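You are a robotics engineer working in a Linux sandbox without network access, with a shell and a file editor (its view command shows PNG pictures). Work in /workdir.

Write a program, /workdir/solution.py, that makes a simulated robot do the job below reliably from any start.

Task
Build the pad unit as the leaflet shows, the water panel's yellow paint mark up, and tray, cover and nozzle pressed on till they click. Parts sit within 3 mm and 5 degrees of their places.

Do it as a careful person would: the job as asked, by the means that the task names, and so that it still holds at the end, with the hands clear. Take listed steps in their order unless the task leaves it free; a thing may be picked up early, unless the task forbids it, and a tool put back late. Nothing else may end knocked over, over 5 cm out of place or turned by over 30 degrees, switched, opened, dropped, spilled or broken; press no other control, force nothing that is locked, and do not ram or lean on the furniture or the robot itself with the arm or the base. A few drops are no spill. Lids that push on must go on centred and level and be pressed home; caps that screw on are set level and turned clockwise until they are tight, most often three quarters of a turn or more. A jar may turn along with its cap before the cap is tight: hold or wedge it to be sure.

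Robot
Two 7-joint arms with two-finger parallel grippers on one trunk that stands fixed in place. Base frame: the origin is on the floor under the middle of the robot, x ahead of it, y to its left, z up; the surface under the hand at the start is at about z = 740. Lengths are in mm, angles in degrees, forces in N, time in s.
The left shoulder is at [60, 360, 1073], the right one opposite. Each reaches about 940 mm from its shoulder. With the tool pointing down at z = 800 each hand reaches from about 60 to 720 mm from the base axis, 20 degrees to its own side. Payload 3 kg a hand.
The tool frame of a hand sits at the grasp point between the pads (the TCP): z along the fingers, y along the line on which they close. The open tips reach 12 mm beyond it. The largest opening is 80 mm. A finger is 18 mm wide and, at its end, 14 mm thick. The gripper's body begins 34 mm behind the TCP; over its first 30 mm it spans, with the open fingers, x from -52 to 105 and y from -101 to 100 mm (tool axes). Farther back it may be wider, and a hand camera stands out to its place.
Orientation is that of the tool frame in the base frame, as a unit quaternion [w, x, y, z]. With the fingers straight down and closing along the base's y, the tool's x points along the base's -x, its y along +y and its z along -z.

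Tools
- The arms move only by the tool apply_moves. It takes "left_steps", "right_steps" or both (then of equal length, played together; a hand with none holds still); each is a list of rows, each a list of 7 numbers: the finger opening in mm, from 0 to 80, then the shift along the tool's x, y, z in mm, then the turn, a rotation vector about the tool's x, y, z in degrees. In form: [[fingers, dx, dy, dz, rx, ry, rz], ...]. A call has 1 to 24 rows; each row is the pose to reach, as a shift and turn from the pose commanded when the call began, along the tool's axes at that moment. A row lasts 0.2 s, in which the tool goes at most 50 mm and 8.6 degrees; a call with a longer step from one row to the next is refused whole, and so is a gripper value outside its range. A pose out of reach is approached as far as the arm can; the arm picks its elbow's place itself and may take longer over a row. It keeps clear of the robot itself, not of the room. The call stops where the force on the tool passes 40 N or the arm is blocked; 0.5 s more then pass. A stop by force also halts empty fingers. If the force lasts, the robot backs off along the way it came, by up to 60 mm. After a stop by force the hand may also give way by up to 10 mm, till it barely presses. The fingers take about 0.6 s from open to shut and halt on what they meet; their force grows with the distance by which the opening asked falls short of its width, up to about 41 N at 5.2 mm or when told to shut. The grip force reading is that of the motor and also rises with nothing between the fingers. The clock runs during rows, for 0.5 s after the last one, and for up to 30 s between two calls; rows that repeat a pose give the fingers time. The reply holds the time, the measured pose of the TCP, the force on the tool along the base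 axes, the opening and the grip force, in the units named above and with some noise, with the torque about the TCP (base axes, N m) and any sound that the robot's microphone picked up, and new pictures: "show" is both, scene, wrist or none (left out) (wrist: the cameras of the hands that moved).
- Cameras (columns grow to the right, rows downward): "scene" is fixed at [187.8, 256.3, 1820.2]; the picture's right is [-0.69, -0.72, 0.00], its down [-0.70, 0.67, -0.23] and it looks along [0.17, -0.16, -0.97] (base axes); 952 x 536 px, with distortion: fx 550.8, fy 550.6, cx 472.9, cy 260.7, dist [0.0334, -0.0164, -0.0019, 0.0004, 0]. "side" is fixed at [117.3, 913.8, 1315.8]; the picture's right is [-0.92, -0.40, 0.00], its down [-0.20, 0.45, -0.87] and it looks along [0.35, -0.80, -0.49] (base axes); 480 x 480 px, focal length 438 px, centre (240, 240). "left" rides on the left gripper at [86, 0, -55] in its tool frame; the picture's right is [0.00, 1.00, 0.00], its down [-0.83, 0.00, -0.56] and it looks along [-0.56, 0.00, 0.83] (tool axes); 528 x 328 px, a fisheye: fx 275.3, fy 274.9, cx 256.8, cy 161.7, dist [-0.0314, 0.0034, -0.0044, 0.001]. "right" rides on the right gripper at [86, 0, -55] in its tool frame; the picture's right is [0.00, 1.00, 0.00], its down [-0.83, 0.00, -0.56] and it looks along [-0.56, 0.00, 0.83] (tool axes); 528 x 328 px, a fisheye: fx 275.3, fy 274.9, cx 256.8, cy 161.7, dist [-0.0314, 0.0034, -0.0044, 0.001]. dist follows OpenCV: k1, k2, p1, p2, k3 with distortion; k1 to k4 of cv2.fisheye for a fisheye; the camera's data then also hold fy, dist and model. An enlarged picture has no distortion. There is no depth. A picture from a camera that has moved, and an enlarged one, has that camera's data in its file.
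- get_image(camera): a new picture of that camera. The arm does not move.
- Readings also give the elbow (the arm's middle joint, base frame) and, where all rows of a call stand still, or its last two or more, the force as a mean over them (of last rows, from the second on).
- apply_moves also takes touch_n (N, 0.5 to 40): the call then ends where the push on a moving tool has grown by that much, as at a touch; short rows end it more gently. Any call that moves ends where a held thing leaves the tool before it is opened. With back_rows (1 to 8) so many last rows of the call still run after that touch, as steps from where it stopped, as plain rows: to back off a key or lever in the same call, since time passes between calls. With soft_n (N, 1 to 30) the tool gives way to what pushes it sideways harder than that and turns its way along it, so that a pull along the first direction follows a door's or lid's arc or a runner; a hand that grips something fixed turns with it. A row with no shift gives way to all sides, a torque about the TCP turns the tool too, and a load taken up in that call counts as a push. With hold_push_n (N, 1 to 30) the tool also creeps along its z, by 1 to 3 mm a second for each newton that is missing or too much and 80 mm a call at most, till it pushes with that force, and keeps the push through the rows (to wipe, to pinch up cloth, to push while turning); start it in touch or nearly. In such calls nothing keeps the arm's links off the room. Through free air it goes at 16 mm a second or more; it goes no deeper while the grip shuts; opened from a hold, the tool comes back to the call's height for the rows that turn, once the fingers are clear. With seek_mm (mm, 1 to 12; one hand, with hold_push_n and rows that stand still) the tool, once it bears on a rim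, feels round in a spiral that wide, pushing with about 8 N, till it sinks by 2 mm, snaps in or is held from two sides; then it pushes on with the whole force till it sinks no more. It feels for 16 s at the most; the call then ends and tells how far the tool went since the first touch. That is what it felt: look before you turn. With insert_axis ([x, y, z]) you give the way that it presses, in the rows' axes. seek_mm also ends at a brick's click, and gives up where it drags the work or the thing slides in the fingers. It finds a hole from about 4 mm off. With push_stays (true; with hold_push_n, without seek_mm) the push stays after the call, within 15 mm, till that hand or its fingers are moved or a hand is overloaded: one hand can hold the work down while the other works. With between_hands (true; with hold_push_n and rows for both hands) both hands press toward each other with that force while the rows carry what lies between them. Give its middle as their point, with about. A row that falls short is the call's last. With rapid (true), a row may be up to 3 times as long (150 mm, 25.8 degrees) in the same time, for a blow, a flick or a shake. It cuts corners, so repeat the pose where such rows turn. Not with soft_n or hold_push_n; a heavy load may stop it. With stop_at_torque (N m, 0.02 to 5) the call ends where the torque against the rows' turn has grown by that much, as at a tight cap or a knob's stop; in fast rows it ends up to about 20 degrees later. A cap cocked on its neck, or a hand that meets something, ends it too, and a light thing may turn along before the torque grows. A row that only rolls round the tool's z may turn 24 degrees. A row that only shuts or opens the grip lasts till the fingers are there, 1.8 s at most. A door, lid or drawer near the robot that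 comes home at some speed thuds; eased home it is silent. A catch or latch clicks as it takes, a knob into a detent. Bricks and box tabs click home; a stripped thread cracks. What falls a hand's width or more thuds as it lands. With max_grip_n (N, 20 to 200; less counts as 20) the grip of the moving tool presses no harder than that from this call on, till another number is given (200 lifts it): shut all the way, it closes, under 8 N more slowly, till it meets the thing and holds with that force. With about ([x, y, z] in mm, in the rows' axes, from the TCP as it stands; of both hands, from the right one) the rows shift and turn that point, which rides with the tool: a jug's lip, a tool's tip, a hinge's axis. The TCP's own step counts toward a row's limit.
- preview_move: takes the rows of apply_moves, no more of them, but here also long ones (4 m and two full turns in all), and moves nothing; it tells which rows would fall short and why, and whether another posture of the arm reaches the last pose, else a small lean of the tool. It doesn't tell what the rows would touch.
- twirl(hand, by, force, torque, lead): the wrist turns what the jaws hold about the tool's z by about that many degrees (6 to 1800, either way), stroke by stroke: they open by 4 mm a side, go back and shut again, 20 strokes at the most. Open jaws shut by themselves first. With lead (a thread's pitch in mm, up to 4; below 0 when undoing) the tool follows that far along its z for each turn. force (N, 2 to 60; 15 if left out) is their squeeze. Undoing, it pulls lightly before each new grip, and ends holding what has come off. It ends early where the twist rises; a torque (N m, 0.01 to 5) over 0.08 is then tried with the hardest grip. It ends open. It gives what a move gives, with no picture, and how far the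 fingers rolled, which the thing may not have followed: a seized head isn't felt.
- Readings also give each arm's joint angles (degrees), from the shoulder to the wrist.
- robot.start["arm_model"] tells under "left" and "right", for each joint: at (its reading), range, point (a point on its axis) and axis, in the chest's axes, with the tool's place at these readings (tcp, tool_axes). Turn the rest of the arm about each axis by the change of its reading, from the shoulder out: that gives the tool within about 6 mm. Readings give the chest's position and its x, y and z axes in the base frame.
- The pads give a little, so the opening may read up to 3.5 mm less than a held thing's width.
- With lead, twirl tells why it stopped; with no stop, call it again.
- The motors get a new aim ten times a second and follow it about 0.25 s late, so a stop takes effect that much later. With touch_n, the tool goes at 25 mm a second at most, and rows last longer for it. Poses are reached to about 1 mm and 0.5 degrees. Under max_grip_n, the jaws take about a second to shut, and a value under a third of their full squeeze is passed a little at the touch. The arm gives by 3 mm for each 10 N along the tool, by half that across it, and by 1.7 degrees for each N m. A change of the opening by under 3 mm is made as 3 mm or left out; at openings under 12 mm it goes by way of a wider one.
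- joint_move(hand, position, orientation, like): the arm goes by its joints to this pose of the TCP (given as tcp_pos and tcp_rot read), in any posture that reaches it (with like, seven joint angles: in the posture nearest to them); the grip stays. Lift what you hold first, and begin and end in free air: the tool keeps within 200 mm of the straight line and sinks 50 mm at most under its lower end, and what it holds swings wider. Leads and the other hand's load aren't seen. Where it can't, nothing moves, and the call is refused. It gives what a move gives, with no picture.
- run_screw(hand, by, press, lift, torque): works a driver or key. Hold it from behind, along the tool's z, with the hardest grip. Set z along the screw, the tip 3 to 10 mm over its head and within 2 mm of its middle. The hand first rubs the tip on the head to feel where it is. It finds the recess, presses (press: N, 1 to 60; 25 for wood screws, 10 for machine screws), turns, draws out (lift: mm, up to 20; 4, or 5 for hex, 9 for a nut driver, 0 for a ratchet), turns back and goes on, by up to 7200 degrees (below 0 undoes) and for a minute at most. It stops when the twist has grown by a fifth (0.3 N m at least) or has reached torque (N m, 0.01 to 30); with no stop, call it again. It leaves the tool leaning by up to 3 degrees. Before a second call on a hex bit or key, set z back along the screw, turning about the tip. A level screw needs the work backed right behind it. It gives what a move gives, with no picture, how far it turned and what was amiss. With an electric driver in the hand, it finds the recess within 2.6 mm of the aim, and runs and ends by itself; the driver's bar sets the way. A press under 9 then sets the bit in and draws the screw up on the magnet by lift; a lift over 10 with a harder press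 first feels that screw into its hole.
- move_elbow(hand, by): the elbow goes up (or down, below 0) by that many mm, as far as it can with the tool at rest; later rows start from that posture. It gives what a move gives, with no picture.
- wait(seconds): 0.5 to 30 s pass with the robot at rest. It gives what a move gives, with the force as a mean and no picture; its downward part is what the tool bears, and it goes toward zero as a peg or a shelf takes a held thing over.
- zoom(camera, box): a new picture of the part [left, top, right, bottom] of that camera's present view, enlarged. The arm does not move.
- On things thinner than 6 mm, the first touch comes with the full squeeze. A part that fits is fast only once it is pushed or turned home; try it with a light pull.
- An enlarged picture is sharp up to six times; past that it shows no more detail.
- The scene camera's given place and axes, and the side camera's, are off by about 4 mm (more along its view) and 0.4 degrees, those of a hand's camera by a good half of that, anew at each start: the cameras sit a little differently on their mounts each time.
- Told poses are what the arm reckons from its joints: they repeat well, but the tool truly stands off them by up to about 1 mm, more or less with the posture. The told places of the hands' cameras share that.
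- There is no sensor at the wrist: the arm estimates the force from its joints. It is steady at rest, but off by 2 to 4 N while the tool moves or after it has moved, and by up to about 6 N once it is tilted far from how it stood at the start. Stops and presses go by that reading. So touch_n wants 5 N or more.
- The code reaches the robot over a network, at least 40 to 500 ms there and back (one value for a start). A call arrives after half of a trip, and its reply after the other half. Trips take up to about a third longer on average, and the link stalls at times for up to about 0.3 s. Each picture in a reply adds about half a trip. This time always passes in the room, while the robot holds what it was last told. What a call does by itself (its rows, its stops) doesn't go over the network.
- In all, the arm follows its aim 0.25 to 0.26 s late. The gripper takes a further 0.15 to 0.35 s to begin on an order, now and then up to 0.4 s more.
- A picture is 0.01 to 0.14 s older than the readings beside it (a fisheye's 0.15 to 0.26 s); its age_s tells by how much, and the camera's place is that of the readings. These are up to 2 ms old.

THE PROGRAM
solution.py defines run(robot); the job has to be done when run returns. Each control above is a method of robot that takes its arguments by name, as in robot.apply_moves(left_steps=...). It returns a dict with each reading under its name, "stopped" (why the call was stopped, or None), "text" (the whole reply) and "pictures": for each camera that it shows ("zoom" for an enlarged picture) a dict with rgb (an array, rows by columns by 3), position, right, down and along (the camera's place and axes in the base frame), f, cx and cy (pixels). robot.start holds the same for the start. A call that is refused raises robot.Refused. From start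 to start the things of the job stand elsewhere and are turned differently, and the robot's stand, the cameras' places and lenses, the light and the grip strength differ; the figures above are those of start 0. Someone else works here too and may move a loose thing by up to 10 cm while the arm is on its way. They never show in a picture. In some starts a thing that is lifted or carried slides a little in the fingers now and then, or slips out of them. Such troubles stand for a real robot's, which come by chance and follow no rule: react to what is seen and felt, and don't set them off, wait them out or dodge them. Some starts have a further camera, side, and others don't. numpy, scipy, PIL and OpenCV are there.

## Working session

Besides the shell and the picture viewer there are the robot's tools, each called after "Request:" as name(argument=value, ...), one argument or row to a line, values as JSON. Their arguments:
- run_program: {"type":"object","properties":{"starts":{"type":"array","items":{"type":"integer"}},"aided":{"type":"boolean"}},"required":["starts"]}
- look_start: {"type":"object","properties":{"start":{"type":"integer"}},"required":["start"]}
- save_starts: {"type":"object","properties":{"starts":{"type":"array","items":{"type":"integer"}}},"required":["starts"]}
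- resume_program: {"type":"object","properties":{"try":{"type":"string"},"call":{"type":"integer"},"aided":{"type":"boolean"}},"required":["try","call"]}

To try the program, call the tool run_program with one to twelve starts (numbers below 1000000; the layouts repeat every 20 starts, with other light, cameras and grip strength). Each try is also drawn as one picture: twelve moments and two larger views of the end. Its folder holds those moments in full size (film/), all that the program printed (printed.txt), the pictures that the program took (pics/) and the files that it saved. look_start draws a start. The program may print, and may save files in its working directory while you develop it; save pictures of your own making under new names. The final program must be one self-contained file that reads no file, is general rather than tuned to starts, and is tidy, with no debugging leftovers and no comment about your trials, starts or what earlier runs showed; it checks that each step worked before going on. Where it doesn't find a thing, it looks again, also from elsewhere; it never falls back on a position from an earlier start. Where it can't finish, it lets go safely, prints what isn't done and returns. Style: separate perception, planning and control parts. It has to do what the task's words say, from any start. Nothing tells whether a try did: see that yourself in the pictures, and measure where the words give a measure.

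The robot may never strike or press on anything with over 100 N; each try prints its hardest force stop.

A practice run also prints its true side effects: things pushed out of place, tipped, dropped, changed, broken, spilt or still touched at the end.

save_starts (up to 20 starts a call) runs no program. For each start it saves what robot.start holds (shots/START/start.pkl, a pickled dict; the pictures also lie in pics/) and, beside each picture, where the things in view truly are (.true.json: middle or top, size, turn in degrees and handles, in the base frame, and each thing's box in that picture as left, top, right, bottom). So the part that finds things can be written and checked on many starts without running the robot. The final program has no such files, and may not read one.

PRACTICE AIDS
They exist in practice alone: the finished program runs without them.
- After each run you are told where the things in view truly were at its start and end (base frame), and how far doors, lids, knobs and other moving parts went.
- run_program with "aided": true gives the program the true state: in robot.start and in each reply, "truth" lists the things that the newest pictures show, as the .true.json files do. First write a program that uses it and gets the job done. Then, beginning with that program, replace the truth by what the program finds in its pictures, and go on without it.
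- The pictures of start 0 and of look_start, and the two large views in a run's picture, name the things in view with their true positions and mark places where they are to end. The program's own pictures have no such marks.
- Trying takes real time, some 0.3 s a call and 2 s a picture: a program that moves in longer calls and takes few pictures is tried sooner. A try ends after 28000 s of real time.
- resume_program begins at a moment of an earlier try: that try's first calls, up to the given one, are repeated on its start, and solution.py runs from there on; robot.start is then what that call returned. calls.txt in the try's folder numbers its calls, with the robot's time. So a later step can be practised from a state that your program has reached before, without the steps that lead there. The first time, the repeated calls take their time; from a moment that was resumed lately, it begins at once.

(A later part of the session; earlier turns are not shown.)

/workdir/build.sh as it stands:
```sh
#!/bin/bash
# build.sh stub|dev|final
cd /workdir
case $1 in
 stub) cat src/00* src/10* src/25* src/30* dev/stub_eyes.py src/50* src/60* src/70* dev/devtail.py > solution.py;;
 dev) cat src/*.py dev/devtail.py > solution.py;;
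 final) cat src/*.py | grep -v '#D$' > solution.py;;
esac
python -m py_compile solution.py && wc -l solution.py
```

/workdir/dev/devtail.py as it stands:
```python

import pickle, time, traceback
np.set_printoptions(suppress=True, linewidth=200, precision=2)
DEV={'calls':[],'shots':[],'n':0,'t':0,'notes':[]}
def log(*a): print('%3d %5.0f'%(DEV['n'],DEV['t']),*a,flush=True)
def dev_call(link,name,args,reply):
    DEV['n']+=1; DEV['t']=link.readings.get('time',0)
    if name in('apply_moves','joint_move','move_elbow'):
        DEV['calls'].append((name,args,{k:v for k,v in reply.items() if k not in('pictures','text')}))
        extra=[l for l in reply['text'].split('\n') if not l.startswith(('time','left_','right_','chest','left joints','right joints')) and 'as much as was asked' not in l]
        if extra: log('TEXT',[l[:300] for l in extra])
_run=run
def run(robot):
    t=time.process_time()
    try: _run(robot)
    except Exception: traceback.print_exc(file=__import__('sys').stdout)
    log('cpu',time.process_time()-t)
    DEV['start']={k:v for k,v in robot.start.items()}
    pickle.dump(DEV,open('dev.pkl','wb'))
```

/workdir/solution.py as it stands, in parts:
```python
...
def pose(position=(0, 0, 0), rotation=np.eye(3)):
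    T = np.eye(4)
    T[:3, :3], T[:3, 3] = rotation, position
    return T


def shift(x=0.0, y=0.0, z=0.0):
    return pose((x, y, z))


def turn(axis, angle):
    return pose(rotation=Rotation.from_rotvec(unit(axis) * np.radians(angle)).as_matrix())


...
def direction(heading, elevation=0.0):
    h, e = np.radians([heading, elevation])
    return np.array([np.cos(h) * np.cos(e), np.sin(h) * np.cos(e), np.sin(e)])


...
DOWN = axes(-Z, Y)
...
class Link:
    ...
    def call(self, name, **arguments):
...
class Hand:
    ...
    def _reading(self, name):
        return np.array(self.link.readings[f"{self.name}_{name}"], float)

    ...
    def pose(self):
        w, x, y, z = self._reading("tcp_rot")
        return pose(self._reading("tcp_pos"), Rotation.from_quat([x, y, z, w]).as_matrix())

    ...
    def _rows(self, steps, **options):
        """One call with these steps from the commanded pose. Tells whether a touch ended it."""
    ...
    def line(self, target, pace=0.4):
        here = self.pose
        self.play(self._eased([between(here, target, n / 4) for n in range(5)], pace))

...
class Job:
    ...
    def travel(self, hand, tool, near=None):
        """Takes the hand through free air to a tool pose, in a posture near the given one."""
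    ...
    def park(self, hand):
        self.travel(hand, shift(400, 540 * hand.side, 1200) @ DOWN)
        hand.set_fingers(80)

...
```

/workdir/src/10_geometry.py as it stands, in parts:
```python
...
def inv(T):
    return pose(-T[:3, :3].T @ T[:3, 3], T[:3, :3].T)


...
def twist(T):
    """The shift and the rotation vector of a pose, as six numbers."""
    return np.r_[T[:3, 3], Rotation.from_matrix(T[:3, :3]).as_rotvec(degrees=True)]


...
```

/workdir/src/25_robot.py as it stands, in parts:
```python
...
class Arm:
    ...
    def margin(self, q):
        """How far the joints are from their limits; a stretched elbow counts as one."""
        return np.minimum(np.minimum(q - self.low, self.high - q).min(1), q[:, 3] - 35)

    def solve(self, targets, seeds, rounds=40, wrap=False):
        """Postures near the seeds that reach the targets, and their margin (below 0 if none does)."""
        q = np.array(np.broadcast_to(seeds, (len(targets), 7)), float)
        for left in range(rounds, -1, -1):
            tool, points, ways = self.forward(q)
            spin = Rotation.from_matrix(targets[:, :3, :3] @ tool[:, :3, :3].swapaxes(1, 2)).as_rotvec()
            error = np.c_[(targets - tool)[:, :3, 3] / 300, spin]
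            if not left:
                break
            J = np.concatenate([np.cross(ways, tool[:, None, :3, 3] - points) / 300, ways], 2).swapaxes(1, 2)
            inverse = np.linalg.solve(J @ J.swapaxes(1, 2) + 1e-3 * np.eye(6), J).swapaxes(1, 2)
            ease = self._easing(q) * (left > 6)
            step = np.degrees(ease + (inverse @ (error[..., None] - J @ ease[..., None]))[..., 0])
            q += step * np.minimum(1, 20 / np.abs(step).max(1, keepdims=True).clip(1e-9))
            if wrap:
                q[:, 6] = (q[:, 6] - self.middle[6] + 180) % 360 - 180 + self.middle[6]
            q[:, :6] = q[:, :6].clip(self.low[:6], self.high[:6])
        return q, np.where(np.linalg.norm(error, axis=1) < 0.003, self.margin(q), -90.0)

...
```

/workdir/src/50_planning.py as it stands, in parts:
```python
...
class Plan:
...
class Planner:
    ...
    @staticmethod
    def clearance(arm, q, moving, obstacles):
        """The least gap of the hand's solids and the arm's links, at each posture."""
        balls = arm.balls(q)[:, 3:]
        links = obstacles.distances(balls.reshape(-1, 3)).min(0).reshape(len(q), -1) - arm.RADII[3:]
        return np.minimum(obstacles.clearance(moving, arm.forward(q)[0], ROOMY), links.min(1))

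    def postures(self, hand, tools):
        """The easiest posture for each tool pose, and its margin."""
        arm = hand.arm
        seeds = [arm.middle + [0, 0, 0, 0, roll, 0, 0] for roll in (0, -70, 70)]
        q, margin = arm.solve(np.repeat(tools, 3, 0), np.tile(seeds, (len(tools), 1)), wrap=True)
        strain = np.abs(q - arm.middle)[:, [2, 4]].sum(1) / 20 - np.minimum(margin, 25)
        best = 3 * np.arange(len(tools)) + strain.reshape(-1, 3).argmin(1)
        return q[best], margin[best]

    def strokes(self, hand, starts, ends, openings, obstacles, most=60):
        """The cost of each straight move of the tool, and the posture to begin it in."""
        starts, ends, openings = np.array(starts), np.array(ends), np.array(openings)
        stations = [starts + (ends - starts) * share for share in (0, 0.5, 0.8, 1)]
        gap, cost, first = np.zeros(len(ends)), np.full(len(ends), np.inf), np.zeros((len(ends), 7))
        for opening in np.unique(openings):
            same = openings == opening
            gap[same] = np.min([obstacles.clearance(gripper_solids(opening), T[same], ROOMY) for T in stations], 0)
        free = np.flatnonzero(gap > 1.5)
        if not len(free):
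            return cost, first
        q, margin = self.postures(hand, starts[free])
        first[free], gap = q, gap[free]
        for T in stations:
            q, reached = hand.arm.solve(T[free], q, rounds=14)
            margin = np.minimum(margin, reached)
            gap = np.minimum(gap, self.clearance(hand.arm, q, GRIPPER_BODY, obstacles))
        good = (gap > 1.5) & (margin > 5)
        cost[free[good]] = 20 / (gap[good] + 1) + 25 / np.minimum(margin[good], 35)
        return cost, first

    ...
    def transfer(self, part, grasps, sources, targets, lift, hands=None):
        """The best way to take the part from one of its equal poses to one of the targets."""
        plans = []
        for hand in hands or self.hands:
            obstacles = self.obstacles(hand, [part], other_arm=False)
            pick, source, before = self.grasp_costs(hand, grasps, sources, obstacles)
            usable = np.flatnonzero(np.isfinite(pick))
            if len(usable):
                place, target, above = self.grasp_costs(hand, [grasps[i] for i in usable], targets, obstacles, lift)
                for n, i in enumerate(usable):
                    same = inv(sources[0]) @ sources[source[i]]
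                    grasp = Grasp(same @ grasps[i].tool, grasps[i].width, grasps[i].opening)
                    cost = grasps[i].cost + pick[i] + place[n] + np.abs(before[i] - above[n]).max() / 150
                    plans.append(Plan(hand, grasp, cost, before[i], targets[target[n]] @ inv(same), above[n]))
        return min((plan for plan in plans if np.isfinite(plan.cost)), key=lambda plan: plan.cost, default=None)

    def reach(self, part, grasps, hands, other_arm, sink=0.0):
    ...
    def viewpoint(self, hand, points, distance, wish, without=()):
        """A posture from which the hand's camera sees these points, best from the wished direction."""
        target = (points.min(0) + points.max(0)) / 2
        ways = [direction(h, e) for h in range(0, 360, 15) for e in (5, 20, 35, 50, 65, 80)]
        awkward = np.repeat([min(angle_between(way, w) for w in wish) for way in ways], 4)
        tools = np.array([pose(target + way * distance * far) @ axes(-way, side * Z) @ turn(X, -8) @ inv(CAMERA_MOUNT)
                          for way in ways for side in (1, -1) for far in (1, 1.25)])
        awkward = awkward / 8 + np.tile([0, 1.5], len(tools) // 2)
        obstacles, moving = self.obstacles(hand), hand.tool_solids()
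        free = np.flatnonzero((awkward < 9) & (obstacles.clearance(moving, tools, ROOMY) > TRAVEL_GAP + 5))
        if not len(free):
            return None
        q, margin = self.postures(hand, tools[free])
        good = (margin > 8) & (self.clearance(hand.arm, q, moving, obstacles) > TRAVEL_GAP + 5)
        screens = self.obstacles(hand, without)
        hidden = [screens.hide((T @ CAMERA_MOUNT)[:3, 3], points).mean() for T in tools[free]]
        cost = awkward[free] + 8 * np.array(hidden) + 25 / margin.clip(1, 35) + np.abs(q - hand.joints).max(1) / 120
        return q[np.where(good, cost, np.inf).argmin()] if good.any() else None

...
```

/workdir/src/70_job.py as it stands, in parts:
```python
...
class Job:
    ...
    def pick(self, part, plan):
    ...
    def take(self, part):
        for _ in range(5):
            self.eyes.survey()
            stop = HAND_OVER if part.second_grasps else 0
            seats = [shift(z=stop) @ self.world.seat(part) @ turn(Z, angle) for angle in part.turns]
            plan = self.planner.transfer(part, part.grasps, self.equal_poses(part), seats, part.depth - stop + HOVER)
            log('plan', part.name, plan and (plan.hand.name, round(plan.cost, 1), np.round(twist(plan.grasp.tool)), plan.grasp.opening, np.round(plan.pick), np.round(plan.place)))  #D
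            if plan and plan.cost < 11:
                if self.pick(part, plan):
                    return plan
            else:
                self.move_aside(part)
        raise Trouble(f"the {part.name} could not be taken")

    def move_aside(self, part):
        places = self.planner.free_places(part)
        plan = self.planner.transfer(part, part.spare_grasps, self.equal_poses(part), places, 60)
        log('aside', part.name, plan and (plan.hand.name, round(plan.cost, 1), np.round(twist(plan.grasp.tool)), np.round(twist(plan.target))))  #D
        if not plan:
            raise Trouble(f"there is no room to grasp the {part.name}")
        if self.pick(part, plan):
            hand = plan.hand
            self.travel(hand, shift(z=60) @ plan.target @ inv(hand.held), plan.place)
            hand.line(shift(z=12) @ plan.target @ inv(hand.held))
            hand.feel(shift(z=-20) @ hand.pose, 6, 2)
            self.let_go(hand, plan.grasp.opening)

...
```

```bash
cd /workdir && python - <<'E'
s=open('src/50_planning.py').read()
s=s.replace('''                    plans.append(Plan(hand, grasp, cost, before[i], targets[target[n]] @ inv(same), above[n]))
''','''                    plans.append(Plan(hand, grasp, cost, before[i], targets[target[n]] @ inv(same), above[n]))
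                    plans[-1].parts = (grasps[i].cost, pick[i], place[n])  #D
''')
s=s.replace('''        strain = np.abs(q - arm.middle)[:, [2, 4]].sum(1) / 20 - np.minimum(margin, 25)
''','''        strain = arm.strain(q) + 25 / margin.clip(0.1, 35)
''')
s=s.replace('''        cost = awkward[free] + 8 * np.array(hidden) + 25 / margin.clip(1, 35) + np.abs(q - hand.joints).max(1) / 120
''','''        cost = awkward[free] + 8 * np.array(hidden) + 25 / margin.clip(1, 35) + 2 * hand.arm.strain(q)
''')
s=s.replace("20 / (gap[good] + 1) + 25 / np.minimum(margin[good], 35)","20 / (gap[good] + 1) + 25 / np.minimum(margin[good], 35) + hand.arm.strain(q[good]) / 2")
s=s.replace("obstacles, most=60)","obstacles)")
open('src/50_planning.py','w').write(s)
s=open('src/25_robot.py').read()
s=s.replace('''    def solve(self''','''    def strain(self, q):
        """How contorted the postures are."""
        return (((q - self.middle) / [150, 90, 50, 120, 110, 70, 170]) ** 2).sum(1)

    def solve(self''')
open('src/25_robot.py','w').write(s)
s=open('src/70_job.py').read()
s=s.replace("round(plan.cost, 1), np.round(twist(plan.grasp.tool)), plan.grasp.opening, np.round(plan.pick), np.round(plan.place)))","'%.1f' % plan.cost, np.array(plan.parts), np.round(twist(plan.grasp.tool)), plan.grasp.opening, np.round(plan.pick), np.round(plan.place)))")
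s=s.replace('''            if plan and plan.cost < 11:
                if self.pick(part, plan):
                    return plan
            else:
                self.move_aside(part)
''','''            if not plan:
                self.move_aside(part)
            elif self.pick(part, plan):
                return plan
''')
open('src/70_job.py','w').write(s)
E
./build.sh stub; export OMP_NUM_THREADS=1; (python dev/fake.py 0 1 2 3 4 5 6 7 8 9 > /tmp/a.txt 2>&1 & python dev/fake.py 10 11 12 13 14 15 16 17 18 19 > /tmp/b.txt 2>&1; wait); cat /tmp/a.txt /tmp/b.txt | grep -E "=====|plan|aside|Trouble|Error|cpu|second" | sed 's/array//g; s/np.float64//g; s/  */ /g; s/\.,/,/g' | cut -c1-200
```

```text
940 solution.py
===== 0
 8 11 plan strainer ('left', '5.0', ([0. , 2.46, 2.42]), ([ 0, 0, 24, 90, 156, 0.]), 54, ([ 50, 21, 9, 125, -6, 34, 2.]), ([ 28, 19, 4, 135, -3, 26, 5.]))
 38 63 plan frame ('right', '5.6', ([0. , 2.32, 2.48]), ([ -23, -128, 112, 127, 0, 127.]), 40.3, ([ 57, 44, 6, 81, -5, 55, -116.]), ([ 47, 2, 8, 150, -122, 74, -24.]))
 69 118 plan panel ('left', '6.7', ([0. , 1.71, 4.4 ]), ([ 0, -106, 60, -69, -69, -69.]), 69, ([56, 21, 7, 90, -3, 68, 64.]), ([ -2, -21, -3, 132, 87, 95, 69.]))
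 91 159 second ((3.4), ([ 0, 0, 113, 127, 127, 0.]), ([ 41, 12, 6, 77, -1, 90, -43.]))
112 194 plan tray ('right', '5.0', ([0. , 2.33, 1.74]), ([ -0, -20, 1, 127, -127, 0.]), 80, ([ 46, 19, 15, 124, -8, 38, -185.]), ([ 39, 8, 6, 94, -1, 79, -45.]))
140 243 plan cover ('left', '6.3', ([0. , 2.67, 3.25]), ([ 0, 0, -1, 127, 127, 0.]), 44, ([ -6, 1, -1, 157, 0, 23, -7.]), ([ 28, -9, 5, 117, 1, 72, -58.]))
168 284 plan nozzle ('right', '7.6', ([0. , 3.6 , 3.04]), ([ 3, -0, 22, 0, -90, 0.]), 30.5, ([ 27, 11, -0, 145, 0, 24, 93.]), ([ 51, -2, 9, 127, -108, 65, -51.]))
199 341 cpu 12.086179999
===== 1
 8 10 plan strainer ('left', '5.9', ([0. , 3.39, 2.35]), ([ 0, 0, 24, 69, 166, 0.]), 54, ([ 53, 34, 7, 103, -6, 43, 18.]), ([ 29, 33, 3, 111, -3, 36, 3.]))
 38 62 plan frame ('left', '5.5', ([0. , 2.52, 2.12]), ([ -23, -128, 112, 127, 0, 127.]), 40.3, ([ 13, 6, 3, 144, -1, 31, -163.]), ([ 50, 24, 3, 118, -121, 69, -33.]))
 68 115 plan panel ('right', '6.8', ([0. , 1.83, 4.35]), ([ 0, -106, 60, -69, -69, -69.]), 69, ([ 8, -22, 3, 143, 1, 59, 10.]), ([ 9, -3, 1, 113, 94, 80, 70.]))
 89 150 second ((3.4), ([ 0, 0, 113, 127, 127, 0.]), ([ 28, 13, 4, 76, -1, 91, -58.]))
110 185 plan tray None
110 185 aside tray ('right', (4.0), ([ -28, 20, 1, 127, -127, 0.]), ([450, 40, 802, 0, 0, 0.]))
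125 209 plan tray ('right', '5.0', ([0. , 2.92, 1.75]), ([ -0, -20, 1, 127, -127, -0.]), 80, ([ 38, 17, 6, 129, -3, 35, -44.]), ([ 32, 17, 4, 81, -1, 82, -54.]))
152 246 plan cover ('left', '5.5', ([0. , 1.82, 3.26]), ([ 0, 0, -1, 127, 127, 0.]), 44, ([ 0, 13, -0, 139, 0, 29, 0.]), ([ 28, 11, 4, 92, -1, 77, -58.]))
180 285 plan nozzle ('left', '6.7', ([0. , 2.73, 3.19]), ([ 3, -0, 22, 0, -90, 0.]), 30.5, ([52, 38, 2, 98, -2, 44, 79.]), ([ 33, -6, 6, 130, -124, 50, -43.]))
211 340 cpu 9.011315765
===== 2
 8 10 plan strainer ('right', '7.9', ([0. , 4.93, 2.32]), ([ 0, 0, 24, 127, 127, 0.]), 54, ([ 7, 5, -1, 151, 0, 24, 96.]), ([ 21, 34, 2, 109, -1, 37, -6.]))
 37 54 plan frame ('left', '5.2', ([0. , 2.29, 2.21]), ([ -23, -128, 112, 127, 0, 127.]), 40.3, ([ 24, 20, 5, 122, -3, 38, -149.]), ([ 59, 47, -2, 81, -110, 63, -47.]))
 67 106 plan panel ('right', '6.4', ([0. , 1.5 , 4.33]), ([ 0, -106, 60, -69, -69, -69.]), 69, ([ -8, -14, -1, 135, -0, 59, -9.]), ([ -8, 5, -0, 103, 87, 97, 71.]))
 88 142 second ((6.5), ([ 0, 70, 113, 121, 121, -13.]), ([ 28, 26, 4, 60, 9, 88, -58.]))
109 178 plan tray ('right', '4.1', ([0. , 1.92, 1.74]), ([ -0, 20, 1, 127, -127, 0.]), 80, ([ 27, 4, 4, 147, -1, 30, -63.]), ([ 22, 14, 3, 85, -1, 81, -65.]))
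135 218 plan cover ('right', '7.3', ([0.8 , 2.16, 3.91]), ([ 0, 0, -1, 121, -121, 13.]), 44, ([ 45, 52, 4, 74, -17, 48, -122.]), ([ 24, 16, 3, 85, -12, 85, -62.]))
164 263 plan nozzle None
164 263 aside nozzle None
 plan = self.take(part)
 self.move_aside(part)
 File "solution.py", line 854, in move_aside
 raise Trouble(f"there is no room to grasp the {part.name}")
sol.Trouble: there is no room to grasp the nozzle
164 263 cpu 7.692437197
===== 3
 8 8 plan strainer ('left', '8.8', ([0.8 , 4.69, 2.76]), ([ 0, 0, 24, 121, 121, -13.]), 54, ([ 46, 39, 6, 99, 7, 34, -45.]), ([ 24, 35, 6, 105, 9, 46, -128.]))
 39 63 plan frame ('left', '5.5', ([0. , 2.52, 2.12]), ([ -23, -128, 112, 127, 0, 127.]), 40.3, ([ 13, 6, 3, 144, -1, 31, -163.]), ([ 50, 24, 3, 118, -121, 69, -33.]))
 69 116 plan panel ('right', '6.8', ([0. , 1.83, 4.35]), ([ 0, -106, 60, -69, -69, -69.]), 69, ([ 8, -22, 3, 143, 1, 59, 10.]), ([ 9, -3, 1, 113, 94, 80, 70.]))
 90 151 second ((3.4), ([ 0, 0, 113, 127, 127, 0.]), ([ 28, 13, 4, 76, -1, 91, -58.]))
111 186 plan tray ('left', '3.7', ([0. , 1.67, 1.74]), ([ 0, -20, 1, 127, 127, 0.]), 80, ([ 37, 11, 6, 136, -2, 33, -45.]), ([ 30, 13, 4, 86, -1, 81, -56.]))
137 225 plan cover ('left', '5.5', ([0. , 1.82, 3.26]), ([ 0, 0, -1, 127, 127, 0.]), 44, ([ 0, 13, -0, 139, 0, 29, 0.]), ([ 28, 11, 4, 92, -1, 77, -58.]))
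165 264 plan nozzle ('right', '8.2', ([0.8 , 3.8 , 3.01]), ([ 4, -0, 22, 0, -102, 0.]), 30.5, ([ 29, 14, 1, 146, -13, 9, 21.]), ([ 38, 1, 6, 119, -104, 44, -60.]))
195 314 cpu 6.676914836999998
===== 4
 8 9 plan strainer None
 8 9 aside strainer None
 plan = self.take(part)
 self.move_aside(part)
 File "solution.py", line 854, in move_aside
 raise Trouble(f"there is no room to grasp the {part.name}")
sol.Trouble: there is no room to grasp the strainer
 8 9 cpu 1.1090006100000025
===== 5
 8 11 plan strainer ('left', '6.5', ([0. , 3.9 , 2.37]), ([ 0, 0, 24, 127, 127, 0.]), 54, ([ 52, 36, 6, 99, -5, 45, -29.]), ([ 34, 31, 4, 114, -3, 35, 10.]))
 39 64 plan frame ('left', '5.6', ([0. , 2.72, 2.08]), ([ -23, -128, 112, 127, 0, 127.]), 40.3, ([ 21, 2, 3, 149, -0, 29, -156.]), ([ 57, 25, 4, 116, -114, 74, -36.]))
 69 117 plan panel ('right', '7.4', ([0. , 2.51, 4.33]), ([ 0, -106, 60, -69, -69, -69.]), 69, ([ 3, -33, 2, 152, 1, 62, 4.]), ([ 5, -13, -1, 124, 92, 86, 69.]))
 90 152 second ((3.4), ([ 0, 0, 113, 127, 127, 0.]), ([ 34, 10, 5, 80, -1, 90, -51.]))
111 187 plan tray ('left', '6.2', ([0.8 , 2.81, 1.74]), ([ -0, 20, 1, 121, 121, -13.]), 80, ([ 41, 18, 15, 123, -12, 51, -193.]), ([ 29, 2, 5, 103, 11, 69, -60.]))
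139 237 plan cover ('left', '5.8', ([0. , 2.12, 3.26]), ([ 0, 0, -1, 127, 127, 0.]), 44, ([ 6, 7, 1, 148, -0, 25, 7.]), ([ 33, 9, 5, 96, -1, 76, -51.]))
167 278 plan nozzle ('left', '6.8', ([0. , 2.78, 3.11]), ([ 3, -0, 22, 0, -90, 0.]), 30.5, ([62, 41, 3, 92, -3, 47, 84.]), ([ 41, -6, 8, 131, -116, 57, -47.]))
198 331 cpu 7.890720694999999
===== 6
 8 10 plan strainer ('left', '8.0', ([1.33, 3.21, 3.3 ]), ([ 0, 0, 24, 173, -23, 31.]), 54, ([ 63, 26, 8, 121, -44, 28, -87.]), ([ 32, 22, 2, 134, -57, 14, -92.]))
 40 69 plan frame ('right', '6.0', ([0. , 2.24, 2.93]), ([ -23, -128, 112, 127, 0, 127.]), 40.3, ([ 54, 36, 6, 95, -5, 49, -118.]), ([ 42, -3, 8, 157, -127, 73, -21.]))
 70 122 plan panel ('left', '6.8', ([0. , 1.77, 4.43]), ([ 0, -106, 60, -69, -69, -69.]), 69, ([60, 31, 6, 76, -3, 73, 66.]), ([ 4, -22, -2, 132, 90, 87, 69.]))
 92 163 second ((3.4), ([ 0, 0, 113, 127, 127, 0.]), ([ 37, 5, 6, 87, -0, 88, -47.]))
113 198 plan tray ('right', '3.8', ([0. , 1.72, 1.74]), ([ 0, 20, 1, 127, -127, 0.]), 80, ([ 49, 9, 8, 138, -2, 32, -31.]), ([ 39, 6, 6, 95, -1, 78, -46.]))
140 238 plan cover ('left', '6.3', ([0. , 2.73, 3.24]), ([ 0, 0, -1, 127, 127, 0.]), 44, ([ 0, 0, -0, 157, 0, 22, 0.]), ([ 32, -4, 5, 111, 0, 73, -53.]))
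168 278 plan nozzle None
168 278 aside nozzle None
 plan = self.take(part)
 self.move_aside(part)
 File "solution.py", line 854, in move_aside
 raise Trouble(f"there is no room to grasp the {part.name}")
sol.Trouble: there is no room to grasp the nozzle
168 278 cpu 7.393599471000002
===== 7
 8 9 plan strainer ('left', '7.2', ([0. , 4.69, 2.37]), ([ 0, 0, 24, 90, 156, 0.]), 54, ([54, 52, 5, 72, -4, 57, -0.]), ([36, 41, 3, 96, -3, 43, 10.]))
 39 62 plan frame ('left', '5.2', ([0. , 2.34, 2.12]), ([ -23, -128, 112, 127, 0, 127.]), 40.3, ([ 22, 11, 5, 137, -2, 33, -152.]), ([ 58, 35, 1, 100, -114, 69, -41.]))
 69 114 plan panel ('right', '6.8', ([0. , 1.86, 4.32]), ([ 0, -106, 60, -69, -69, -69.]), 69, ([ -3, -23, 0, 144, 0, 59, -3.]), ([ -1, -4, -1, 115, 89, 92, 70.]))
 90 150 second ((4.2), ([ 0, 0, 113, 127, 127, 0.]), ([ 37, 29, 3, 53, -2, 99, -51.]))
111 185 plan tray ('left', '3.8', ([0. , 1.65, 1.77]), ([ 0, 20, 1, 127, 127, 0.]), 80, ([ 41, 17, 7, 128, -3, 36, -40.]), ([ 34, 21, 4, 75, -1, 84, -52.]))
138 225 plan cover ('left', '5.6', ([0. , 1.83, 3.32]), ([ 0, 0, -1, 127, 127, 0.]), 44, ([ 10, 14, 2, 136, -1, 29, 12.]), ([ 36, 23, 4, 75, -2, 82, -50.]))
166 264 plan nozzle ('right', '12.8', ([0. , 8.71, 3.27]), ([ 3, 0, 22, -0, -90, -0.]), 30.5, ([ 3, 15, 1, 138, -1, 27, -70.]), ([ 30, -9, 6, 133, -127, 48, -41.]))
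195 311 cpu 8.733485119999997
===== 8
 8 10 plan strainer None
 8 10 aside strainer None
 plan = self.take(part)
 self.move_aside(part)
 File "solution.py", line 854, in move_aside
 raise Trouble(f"there is no room to grasp the {part.name}")
sol.Trouble: there is no room to grasp the strainer
 8 10 cpu 1.0620068059999994
===== 9
 8 11 plan strainer None
 8 11 aside strainer None
 plan = self.take(part)
 self.move_aside(part)
 File "solution.py", line 854, in move_aside
 raise Trouble(f"there is no room to grasp the {part.name}")
sol.Trouble: there is no room to grasp the strainer
 8 11 cpu 1.2720671190000061
===== 10
 8 11 plan strainer ('left', '6.5', ([0. , 3.99, 2.36]), ([ 0, 0, 24, 110, 143, 0.]), 54, ([ 48, 47, 4, 80, -4, 53, -21.]), ([31, 43, 2, 93, -2, 44, 4.]))
 38 62 plan frame ('left', '5.3', ([0. , 2.34, 2.16]), ([ -23, -128, 112, 127, 0, 127.]), 40.3, ([ 16, 14, 4, 131, -2, 35, -159.]), ([ 52, 33, 0, 103, -119, 65, -38.]))
 68 115 plan panel ('right', '6.5', ([0. , 1.54, 4.34]), ([ 0, -106, 60, -69, -69, -69.]), 69, ([ 2, -14, 1, 135, 0, 59, 3.]), ([ 2, 5, 1, 104, 91, 86, 71.]))
 89 151 second ((4.9), ([ 0, 0, 113, 121, 121, -13.]), ([ 26, 21, 4, 66, 9, 86, -61.]))
110 186 plan tray ('right', '3.8', ([0. , 1.64, 1.76]), ([ 0, -20, 1, 127, -127, 0.]), 80, ([ 32, 14, 5, 131, -2, 35, -51.]), ([ 27, 20, 3, 76, -1, 84, -60.]))
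137 227 plan cover ('left', '5.5', ([0. , 1.78, 3.33]), ([ 0, 0, -1, 127, 127, 0.]), 44, ([ 5, 19, 0, 128, -0, 33, 6.]), ([ 31, 26, 3, 71, -1, 83, -56.]))
165 267 plan nozzle None
165 267 aside nozzle ('right', (6.1), ([ 3, 0, 7, 69, -69, -69.]), ([460, 30, 762, 0, -90, -0.]))
180 294 plan nozzle ('left', '8.5', ([0. , 4.58, 3.17]), ([ 3, 0, 22, -0, -90, -0.]), 30.5, ([ 35, 17, 6, 137, -4, 26, 44.]), ([ 36, 6, 5, 116, -122, 50, -46.]))
213 351 cpu 8.347049096
===== 11
 8 10 plan strainer ('left', '11.5', ([2.67, 4.06, 4.35]), ([ 1, 4, 24, 132, 101, -23.]), 54, ([ 53, 34, 10, 111, 21, 23, -62.]), ([ 58, 26, -13, 135, 14, 0, 3.]))
 38 54 plan frame ('left', '6.1', ([0. , 3.27, 2.06]), ([ -23, -128, 112, 127, 0, 127.]), 40.3, ([ 26, -5, 1, 158, 0, 27, -153.]), ([ 61, 23, 6, 121, -111, 78, -35.]))
 68 106 plan panel ('left', '7.5', ([0. , 2.39, 4.43]), ([ 0, -106, 60, -69, -69, -69.]), 69, ([63, 43, 5, 55, -3, 82, 67.]), ([ 11, -21, -1, 132, 93, 80, 69.]))
 91 148 second ((3.3), ([ 0, 0, 113, 127, 127, 0.]), ([ 33, -1, 5, 95, 0, 87, -51.]))
112 183 plan tray ('left', '3.8', ([0. , 1.79, 1.73]), ([ 0, -20, 1, 127, 127, 0.]), 80, ([ 48, 7, 8, 142, -2, 31, -33.]), ([ 37, 4, 6, 99, -0, 78, -47.]))
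139 223 plan cover ('left', '6.3', ([0. , 2.68, 3.25]), ([ 0, 0, -1, 127, 127, 0.]), 44, ([ 7, 1, 1, 157, -0, 23, 8.]), ([ 35, 1, 6, 105, -0, 74, -49.]))
167 263 plan nozzle None
167 263 aside nozzle ('left', (6.1), ([ 3, -0, 7, 69, -69, -69.]), ([ 310, -130, 762, 69, -69, 69.]))
182 293 plan nozzle ('left', '9.9', ([0. , 5.85, 3.09]), ([ 3, -0, 22, 0, -90, 0.]), 30.5, ([ 43, 27, 21, 123, -17, 33, -195.]), ([ 44, -11, 10, 137, -112, 60, -48.]))
 hand.follow(self.planner.route(hand, q))
 raise Trouble(f"no free way for the {hand.name} hand")
sol.Trouble: no free way for the right hand
194 316 cpu 7.735271739
===== 12
 8 10 plan strainer ('left', '4.9', ([0. , 2.01, 2.39]), ([ 0, 0, 24, 143, 110, 0.]), 54, ([ 61, 37, 8, 99, -7, 45, -33.]), ([ 38, 31, 7, 115, -6, 35, -101.]))
 hand.follow(self.planner.route(hand, q))
 raise Trouble(f"no free way for the {hand.name} hand")
sol.Trouble: no free way for the right hand
 19 31 cpu 4.8006544600000005
===== 13
 8 9 plan strainer ('left', '7.3', ([0.8 , 2.93, 2.77]), ([ 0, 0, 24, 104, 135, -11.]), 54, ([ 60, 31, 7, 114, -4, 24, -7.]), ([ 32, 28, 7, 119, 12, 38, -122.]))
 40 66 plan frame ('left', '6.1', ([0. , 3.28, 2.06]), ([ -23, -128, 112, 127, 0, 127.]), 40.3, ([ 26, -5, 1, 158, 0, 27, -153.]), ([ 61, 23, 6, 120, -111, 78, -35.]))
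 70 119 plan panel ('left', '7.5', ([0. , 2.39, 4.43]), ([ 0, -106, 60, -69, -69, -69.]), 69, ([63, 43, 5, 55, -3, 82, 67.]), ([ 11, -21, -1, 132, 93, 80, 69.]))
 93 161 second ((3.3), ([ 0, 0, 113, 127, 127, 0.]), ([ 33, -1, 5, 95, 0, 87, -51.]))
114 195 plan tray ('left', '3.8', ([0. , 1.82, 1.72]), ([ -0, 20, 1, 127, 127, 0.]), 80, ([ 49, 7, 8, 142, -2, 31, -13.]), ([ 34, -1, 6, 104, 0, 77, -51.]))
141 236 plan cover ('left', '6.3', ([0. , 2.68, 3.25]), ([ 0, 0, -1, 127, 127, 0.]), 44, ([ 7, 1, 1, 157, -0, 23, 8.]), ([ 36, 2, 6, 105, -0, 74, -49.]))
169 276 plan nozzle ('right', '12.6', ([3. , 4.17, 4.55]), ([ 3, -0, 22, -127, -0, 127.]), 30.5, ([ 13, 5, 2, 154, -0, 21, -70.]), ([ 18, 52, 9, 48, 63, 153, -113.]))
 raise Trouble(f"the {self.name} hand fell {distance:.0f} mm and {angle:.0f} degrees short")
sol.Trouble: the right hand fell 55 mm and 3 degrees short
192 312 cpu 7.227557267999998
===== 14
 8 9 plan strainer ('left', '6.1', ([0. , 3.55, 2.36]), ([ 0, 0, 24, 23, 178, 0.]), 54, ([47, 40, 5, 92, -4, 48, 38.]), ([ 32, 37, 3, 104, -3, 39, 7.]))
 39 59 plan frame ('left', '5.3', ([0. , 2.41, 2.12]), ([ -23, -128, 112, 127, 0, 127.]), 40.3, ([ 18, 8, 4, 141, -1, 32, -157.]), ([ 54, 29, 2, 110, -117, 69, -37.]))
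 69 112 plan panel ('right', '6.8', ([0. , 1.87, 4.33]), ([ 0, -106, 60, -69, -69, -69.]), 69, ([ 2, -23, 2, 144, 1, 60, 4.]), ([ 4, -4, 0, 114, 91, 86, 70.]))
 90 147 second ((3.5), ([ 0, 0, 113, 127, 127, 0.]), ([ 32, 20, 4, 67, -1, 94, -54.]))
111 182 plan tray ('left', '3.7', ([0. , 1.66, 1.74]), ([ -0, 20, 1, 127, 127, 0.]), 80, ([ 42, 15, 7, 130, -3, 35, -34.]), ([ 30, 14, 4, 84, -1, 81, -56.]))
138 222 plan cover ('left', '5.5', ([0. , 1.83, 3.28]), ([ 0, 0, -1, 127, 127, 0.]), 44, ([ 5, 13, 1, 138, -0, 29, 6.]), ([ 32, 16, 4, 85, -1, 79, -54.]))
166 261 plan nozzle None
166 261 aside nozzle None
 plan = self.take(part)
 self.move_aside(part)
 File "solution.py", line 854, in move_aside
 raise Trouble(f"there is no room to grasp the {part.name}")
sol.Trouble: there is no room to grasp the nozzle
166 261 cpu 7.640121046000001
===== 15
 8 10 plan strainer ('left', '4.7', ([0. , 2.01, 2.37]), ([ 0, 0, 24, 143, 110, 0.]), 54, ([ 55, 42, 6, 89, -5, 49, -42.]), ([36, 41, 3, 96, -3, 43, 10.]))
 40 65 plan frame ('left', '5.2', ([0. , 2.34, 2.12]), ([ -23, -128, 112, 127, 0, 127.]), 40.3, ([ 22, 11, 5, 137, -2, 33, -152.]), ([ 58, 35, 1, 100, -114, 69, -41.]))
 70 117 plan panel ('right', '6.8', ([0. , 1.86, 4.32]), ([ 0, -106, 60, -69, -69, -69.]), 69, ([ -3, -24, 0, 144, 0, 60, -3.]), ([ -1, -4, -1, 115, 89, 92, 70.]))
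 91 153 second ((4.2), ([ 0, 0, 113, 127, 127, 0.]), ([ 37, 29, 3, 52, -2, 99, -51.]))
112 188 plan tray ('left', '3.8', ([0. , 1.65, 1.77]), ([ 0, 20, 1, 127, 127, 0.]), 80, ([ 41, 17, 7, 128, -3, 36, -40.]), ([ 34, 21, 4, 75, -1, 84, -52.]))
139 228 plan cover ('left', '5.6', ([0. , 1.83, 3.32]), ([ 0, 0, -1, 127, 127, 0.]), 44, ([ 10, 14, 2, 136, -1, 29, 12.]), ([ 36, 23, 4, 75, -2, 82, -50.]))
167 267 plan nozzle ('right', '10.2', ([0.88, 5.24, 3.27]), ([ 3, 0, 22, -0, -90, -0.]), 23.5, ([ 6, 17, -1, 135, 0, 28, 62.]), ([ 30, -9, 6, 133, -127, 48, -41.]))
198 322 cpu 11.123245879999999
===== 16
 8 9 plan strainer ('left', '6.6', ([0. , 4.08, 2.42]), ([ 0, 0, 24, 90, 156, 0.]), 54, ([ 49, 23, 8, 123, -6, 34, 2.]), ([ 28, 19, 4, 135, -3, 26, 5.]))
 38 62 plan frame ('right', '5.5', ([0. , 2.28, 2.48]), ([ -23, -128, 112, 127, 0, 127.]), 40.3, ([ 57, 44, 6, 81, -5, 55, -116.]), ([ 47, 2, 8, 150, -122, 74, -24.]))
 69 117 plan panel ('left', '6.7', ([0. , 1.71, 4.4 ]), ([ 0, -106, 60, -69, -69, -69.]), 69, ([56, 21, 7, 90, -3, 68, 64.]), ([ -3, -21, -3, 132, 87, 95, 69.]))
 91 157 second ((3.4), ([ 0, 0, 113, 127, 127, 0.]), ([ 41, 12, 6, 77, -1, 90, -43.]))
112 192 plan tray ('right', '3.8', ([0. , 1.69, 1.76]), ([ 0, 20, 1, 127, -127, 0.]), 80, ([ 51, 15, 9, 130, -4, 35, -27.]), ([ 42, 13, 6, 86, -1, 81, -42.]))
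139 233 plan cover ('left', '6.3', ([0. , 2.67, 3.25]), ([ 0, 0, -1, 127, 127, 0.]), 44, ([ -6, 1, -1, 157, 0, 23, -7.]), ([ 28, -9, 5, 117, 1, 72, -58.]))
167 274 plan nozzle None
167 274 aside nozzle None
 plan = self.take(part)
 self.move_aside(part)
 File "solution.py", line 854, in move_aside
 raise Trouble(f"there is no room to grasp the {part.name}")
sol.Trouble: there is no room to grasp the nozzle
167 274 cpu 8.218157996999999
===== 17
 8 10 plan strainer ('left', '6.9', ([0.8 , 2.95, 2.98]), ([ 0, 0, 24, 65, 156, -7.]), 54, ([56, 54, 3, 72, -7, 43, 17.]), ([ 42, 49, -2, 84, -10, 38, 48.]))
 37 55 plan frame ('left', '5.2', ([0. , 2.29, 2.21]), ([ -23, -128, 112, 127, 0, 127.]), 40.3, ([ 24, 20, 5, 123, -3, 38, -149.]), ([ 59, 46, -2, 81, -110, 63, -47.]))
 67 106 plan panel ('right', '6.4', ([0. , 1.51, 4.33]), ([ 0, -106, 60, -69, -69, -69.]), 69, ([ -8, -14, -1, 135, -0, 59, -9.]), ([ -8, 5, -0, 103, 87, 97, 71.]))
 88 143 second ((6.5), ([ 0, 70, 113, 121, 121, -13.]), ([ 28, 26, 4, 60, 9, 88, -58.]))
109 178 plan tray ('right', '3.8', ([0. , 1.71, 1.74]), ([ 0, 20, 1, 127, -127, 0.]), 80, ([ 29, 12, 5, 135, -2, 33, -23.]), ([ 22, 14, 3, 85, -1, 81, -65.]))
135 218 plan cover ('right', '7.3', ([0.8 , 2.16, 3.91]), ([ 0, 0, -1, 121, -121, 13.]), 44, ([ 45, 52, 4, 74, -17, 48, -122.]), ([ 24, 16, 3, 85, -11, 85, -62.]))
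164 264 plan nozzle None
164 264 aside nozzle ('right', (7.4), ([ 3, 0, 7, 69, -69, -69.]), ([ 460, -110, 762, 0, -90, -0.]))
179 289 plan nozzle ('left', '8.4', ([0. , 4.55, 3.12]), ([ 3, -0, 22, 0, -90, 0.]), 30.5, ([ 45, 29, 6, 116, -5, 36, 54.]), ([ 45, 17, 3, 102, -114, 55, -53.]))
212 347 cpu 9.824563496000003
===== 18
 8 10 plan strainer ('left', '6.1', ([0. , 3.52, 2.35]), ([ 0, 0, 24, 127, 127, 0.]), 54, ([ 46, 36, 5, 99, -4, 45, -37.]), ([ 29, 33, 3, 111, -3, 36, 3.]))
 39 62 plan frame ('left', '5.5', ([0. , 2.52, 2.12]), ([ -23, -128, 112, 127, 0, 127.]), 40.3, ([ 13, 6, 3, 144, -1, 31, -163.]), ([ 50, 24, 3, 118, -121, 69, -33.]))
 69 114 plan panel ('right', '6.8', ([0. , 1.83, 4.35]), ([ 0, -106, 60, -69, -69, -69.]), 69, ([ 8, -22, 3, 143, 1, 59, 10.]), ([ 9, -3, 1, 113, 94, 80, 70.]))
 90 150 second ((3.4), ([ 0, 0, 113, 127, 127, 0.]), ([ 28, 13, 4, 76, -1, 91, -58.]))
111 184 plan tray ('right', '3.8', ([0. , 1.65, 1.78]), ([ 0, 20, 1, 127, -127, 0.]), 80, ([ 42, 18, 7, 126, -3, 37, -39.]), ([ 35, 22, 4, 73, -2, 85, -51.]))
138 224 plan cover ('left', '5.5', ([0. , 1.82, 3.26]), ([ 0, 0, -1, 127, 127, 0.]), 44, ([ 0, 13, -0, 139, 0, 29, 0.]), ([ 28, 11, 4, 92, -1, 77, -58.]))
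166 263 plan nozzle ('right', '6.6', ([0. , 2.67, 3.12]), ([ 3, 0, 22, -0, -90, -0.]), 30.5, ([ 35, 22, 6, 126, -4, 32, 25.]), ([ 40, 2, 6, 121, -118, 55, -47.]))
197 316 cpu 8.289011591000005
===== 19
 8 9 plan strainer ('left', '6.1', ([0. , 3.26, 2.4 ]), ([ 0, 0, 24, 156, 90, 0.]), 54, ([ 54, 30, 7, 111, -6, 40, -55.]), ([ 36, 26, 5, 123, -4, 31, 14.]))
 40 66 plan frame ('left', '6.1', ([0. , 3.27, 2.06]), ([ -23, -128, 112, 127, 0, 127.]), 40.3, ([ 26, -5, 1, 158, 0, 27, -153.]), ([ 61, 23, 6, 120, -111, 78, -35.]))
 70 119 plan panel ('left', '7.5', ([0. , 2.4 , 4.43]), ([ 0, -106, 60, -69, -69, -69.]), 69, ([63, 43, 5, 55, -3, 82, 67.]), ([ 11, -21, -1, 132, 93, 80, 69.]))
 93 161 second ((3.3), ([ 0, 0, 113, 127, 127, 0.]), ([ 33, -1, 5, 95, 0, 87, -51.]))
114 195 plan tray ('left', '4.0', ([0. , 1.95, 1.73]), ([ -0, -20, 1, 127, 127, 0.]), 80, ([ 48, 4, 8, 146, -1, 30, -11.]), ([ 37, 4, 6, 98, -0, 78, -47.]))
141 235 plan cover ('left', '6.3', ([0. , 2.68, 3.25]), ([ 0, 0, -1, 127, 127, 0.]), 44, ([ 7, 1, 1, 157, -0, 23, 8.]), ([ 36, 2, 6, 105, -0, 74, -49.]))
169 275 plan nozzle ('left', '6.3', ([0. , 2.55, 3.09]), ([ 3, 0, 22, -0, -90, -0.]), 30.5, ([ 57, 30, 8, 112, -6, 38, -106.]), ([ 44, -11, 10, 137, -112, 60, -48.]))
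 hand.follow(self.planner.route(hand, q))
 raise Trouble(f"no free way for the {hand.name} hand")
sol.Trouble: no free way for the right hand
181 302 cpu 9.410678519000001
```

```bash
cd /workdir && cat > dev/e6.py <<'E'
def run(robot):
    job=Job(robot); L,R=job.hands
    for h in job.hands:
        h.line(shift(z=max(0,1150-h.pose[2,3]))@h.pose); job.park(h)
    def say(t): log(t,R.joints,np.round(R.pose[:3,3],1),R._reading('elbow'))
    T=shift(470,-300,1130)@DOWN; job.travel(R,T); say('at')
    for k in range(2): R._rows([pose()]*20); say('still')
    for j3 in (25,-25):
        q,m=R.arm.solve(T[None],R.joints+[-j3*.7,0,j3*1.3,0,0,0,0],rounds=6); log('want',q[0],m)
        r=job.link.call('joint_move',hand='right',position=list(map(float,T[:3,3])),orientation=list(map(float,Rotation.from_matrix(T[:3,:3]).as_quat(scalar_first=True))),like=list(map(float,q[0]))); say('jm')
        R._rows([pose()]*20); say('still')
        R.line(shift(z=-70)@T); say('down')
        R.line(T); say('up')
        R.line(shift(z=-70)@T,.1); say('down slow')
        R.line(T,.1); say('up slow')
        R.line(shift(100,200,0)@T); say('side')
        R.line(T); say('back')
    job.link.call('move_elbow',hand='right',by=-20); say('elbow')
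    rng=np.random.default_rng(0)
    for k in range(14):
        T=shift(rng.uniform(400,600),rng.uniform(-400,50),rng.uniform(1150,1300))@turn(Z,rng.uniform(-150,150))@turn(direction(rng.uniform(0,360)),rng.uniform(0,60))@DOWN
        try: job.travel(R,T)
        except Trouble as e: log(e)
E
cat src/00* src/10* src/25* src/30* dev/stub_eyes.py src/50* src/60* src/70* dev/e6.py dev/devtail.py > solution.py
```

```text
(no output)
```

Request:
run_program(
  starts=[7],
  aided=true,
)

```text
start 7: the program ran to its end; ended at 172 s after 46 calls; force stops 0; side effects: none; picture: runs/016_start7/film.png
truly, at the start (base frame, mm): drain strainer middle [464.0, -275.0, 764.0], turned -105.0 degrees; short pad frame middle [529.0, 257.0, 780.0], turned -90.0 degrees; small water panel middle [530.0, -380.0, 878.0], turned -31.0 degrees; black water tray middle [430.0, -65.0, 777.0], turned -90.0 degrees; splash cover middle [555.0, 257.0, 765.0], turned 0.0 degrees; feed nozzle middle [560.0, -312.0, 762.0], turned -16.0 degrees; pad kit board middle [530.0, -20.0, 761.0], turned -90.0 degrees; drain base middle [590.0, -65.0, 804.0], turned -90.0 degrees
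truly, at the end (base frame, mm): drain strainer middle [464.0, -275.0, 764.0], turned -105.0 degrees; short pad frame middle [529.0, 257.0, 780.0], turned -90.0 degrees; small water panel middle [530.0, -380.0, 878.0], turned -31.0 degrees; black water tray middle [430.0, -65.0, 777.0], turned -90.0 degrees; splash cover middle [555.0, 257.0, 765.0], turned 0.0 degrees; feed nozzle middle [560.0, -312.0, 762.0], turned -16.0 degrees
6] [ 570.5 -100.3 1130.1] [ 149.7 -324.9 1385.1]
 15    50 back [-19.8 -28.2  24.3 135.7  12.   70.8  -2. ] [ 470.7 -300.1 1129.6] [  -7. -300. 1387.]
 15    50 want [  1.8  -25.78   5.68 136.05   2.63  69.63   6.02] [37.95]
 16    51 jm [  1.7 -25.8   5.8 136.1   2.7  69.6   6.1] [ 470.2 -300.1 1129.9] [  -4.  -354.  1392.8]
 17    56 still [  1.6 -25.8   5.8 136.1   2.7  69.6   6. ] [ 469.9 -300.1 1129.9] [  -3.9 -353.  1393.1]
 18    58 down [  1.7 -22.6   6.2 143.8   2.8  58.7   6.1] [ 470.1 -299.9 1059.8] [  14.1 -352.  1396. ]
 19    60 up [  1.8 -25.8   5.6 136.1   2.6  69.6   5.6] [ 470.1 -300.5 1130.1] [  -4.  -354.  1392.9]
 20    65 down slow [  1.8 -22.7   6.1 143.8   2.8  58.7   6.2] [ 469.7 -300.  1060.5] [  14.1 -353.1 1396. ]
 21    69 up slow [  1.8 -25.7   5.7 136.    2.6  69.5   6.1] [ 470.5 -300.2 1129.7] [  -3.  -354.1 1393. ]
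 22    73 side [  9.    2.3  18.5 107.1  -0.8  70.7  27.8] [ 568.9  -98.6 1129. ] [ 145.8 -320.  1386.2]
 23    77 back [  1.9 -25.6   5.5 135.8   2.6  69.6   6.1] [ 471.2 -300.9 1130.7] [  -3.1 -353.7 1393. ]
 24    79 elbow [-33.5 -31.9  35.3 135.   18.7  72.9  -8.5] [ 471.4 -300.6 1131.2] [  -5.1 -260.  1376.9]
 26    88 follow right 2 38 want [  18   12    7   95  -32  119 -194] off [-27   3  31  -1  -4   3   5]
 27    92 follow right 2 19 want [ 28  -3   4  98   0  85 -99] off [-33  -1  32   0   2   0  -2]
 29   102 follow right 2 39 want [-20 -20  22 119 -22  64 106] off [-25  -6  20   0  13  -3  -9]
 29   102 the right hand cannot reach there
 31   112 follow right 2 42 want [   1   -3   -1   92   35  110 -137] off [-7  0  7  0  0  0  0]
 32   116 follow right 2 18 want [ 15 -21   3 130 -11  55 -43] off [-29  -3  26   0  13  -1 -10]
 33   121 follow right 2 21 want [ 42  20   2  57 -11 120  83] off [-27   4  42   0 -14   3   8]
 35   128 follow right 2 28 want [ 22 -15   5 119 -36  84 -83] off [-34  -4  29   1   9  -5  -6]
 37   136 follow right 2 35 want [ 15 -14  25 104   3  88 118] off [-54 -23  34  -1  26   7 -21]
 39   144 follow right 2 30 want [  5 -27   0 124  -3  83 -83] off [-8  0  6  0  3  0 -3]
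 40   148 follow right 2 15 want [ 14  -1   2 106 -18 112  -9] off [-21   0  21   0   0   0   0]
 42   157 follow right 2 39 want [  30   41   12   44   23  146 -186] off [-21  12  52   2 -24  -4  20]
 45   169 follow right 2 51 want [ 56  23   4  74 -51 119  72] off [0 0 0 0 0 0 0]
 46   172 follow right 2 10 want [ 30   7   4  87 -44 104  31] off [ 6  0 -7  0  1  0  0]
 46   172 cpu 0.5833320710000001
```

```bash
cd /workdir && head -22 runs/016_start7/printed.txt; ls runs/016_start7
```

```text
  2     6 follow left 2 17 want [-23 -32  -4 131  -2  81 -26] off [ 32  -5 -24  -1 -14   3  14]
  4    10 follow right 2 8 want [-23 -32  -4 131  -2  81 -26] off [12 -1 -9  0 -5  0  5]
  5    13 follow right 2 10 want [  6 -26   2 136   1  70   7] off [-5  0  5  0  2  0 -2]
  5    13 at [  0.4 -25.7   7.  135.8   3.1  70.    5.6] [ 470.1 -299.9 1130.8] [  -3.  -350.2 1393. ]
  6    18 still [  0.4 -25.7   7.  135.8   3.1  70.    5.5] [ 470.2 -300.2 1130.9] [  -4.  -350.  1393.1]
  7    22 still [  0.4 -25.7   7.  135.8   3.1  70.    5.5] [ 470.2 -300.2 1130.9] [  -4.  -350.  1393.1]
  7    22 want [-20.11 -28.44  24.55 135.77  12.09  70.85  -2.23] [38.23]
  8    24 jm [-19.5 -28.4  24.  136.   12.1  70.5  -2.3] [ 470.2 -300.2 1129.6] [  -7.9 -300.1 1387.2]
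  9    29 still [-19.5 -28.5  24.  136.   12.   70.5  -2.2] [ 470.3 -300.1 1129.8] [  -7.9 -300.1 1387.2]
 10    31 down [-19.  -24.8  25.8 143.4  11.9  60.1  -1.3] [ 469.7 -300.3 1059.6] [   9.9 -305.  1391.1]
 11    33 up [-18.5 -28.2  23.1 135.8  11.5  70.8  -1.7] [ 469.6 -300.2 1130.4] [  -8.  -302.9 1387. ]
 12    37 down slow [-19.5 -25.1  26.2 143.6  12.7  59.9  -2. ] [ 469.7 -299.9 1060.2] [   9.  -302.8 1390.8]
 13    42 up slow [-19.2 -28.1  24.  135.6  11.4  70.9  -1.6] [ 470.  -299.4 1130.1] [  -7.1 -301.  1387. ]
 14    46 side [-13.3   3.1  41.2 106.8  -2.1  70.9  28.6] [ 570.5 -100.3 1130.1] [ 149.7 -324.9 1385.1]
 15    50 back [-19.8 -28.2  24.3 135.7  12.   70.8  -2. ] [ 470.7 -300.1 1129.6] [  -7. -300. 1387.]
 15    50 want [  1.8  -25.78   5.68 136.05   2.63  69.63   6.02] [37.95]
 16    51 jm [  1.7 -25.8   5.8 136.1   2.7  69.6   6.1] [ 470.2 -300.1 1129.9] [  -4.  -354.  1392.8]
 17    56 still [  1.6 -25.8   5.8 136.1   2.7  69.6   6. ] [ 469.9 -300.1 1129.9] [  -3.9 -353.  1393.1]
 18    58 down [  1.7 -22.6   6.2 143.8   2.8  58.7   6.1] [ 470.1 -299.9 1059.8] [  14.1 -352.  1396. ]
 19    60 up [  1.8 -25.8   5.6 136.1   2.6  69.6   5.6] [ 470.1 -300.5 1130.1] [  -4.  -354.  1392.9]
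 20    65 down slow [  1.8 -22.7   6.1 143.8   2.8  58.7   6.2] [ 469.7 -300.  1060.5] [  14.1 -353.1 1396. ]
 21    69 up slow [  1.8 -25.7   5.7 136.    2.6  69.5   6.1] [ 470.5 -300.2 1129.7] [  -3.  -354.1 1393. ]
calls.txt
dev.pkl
film
film.png
pics
printed.txt
solution.py
```

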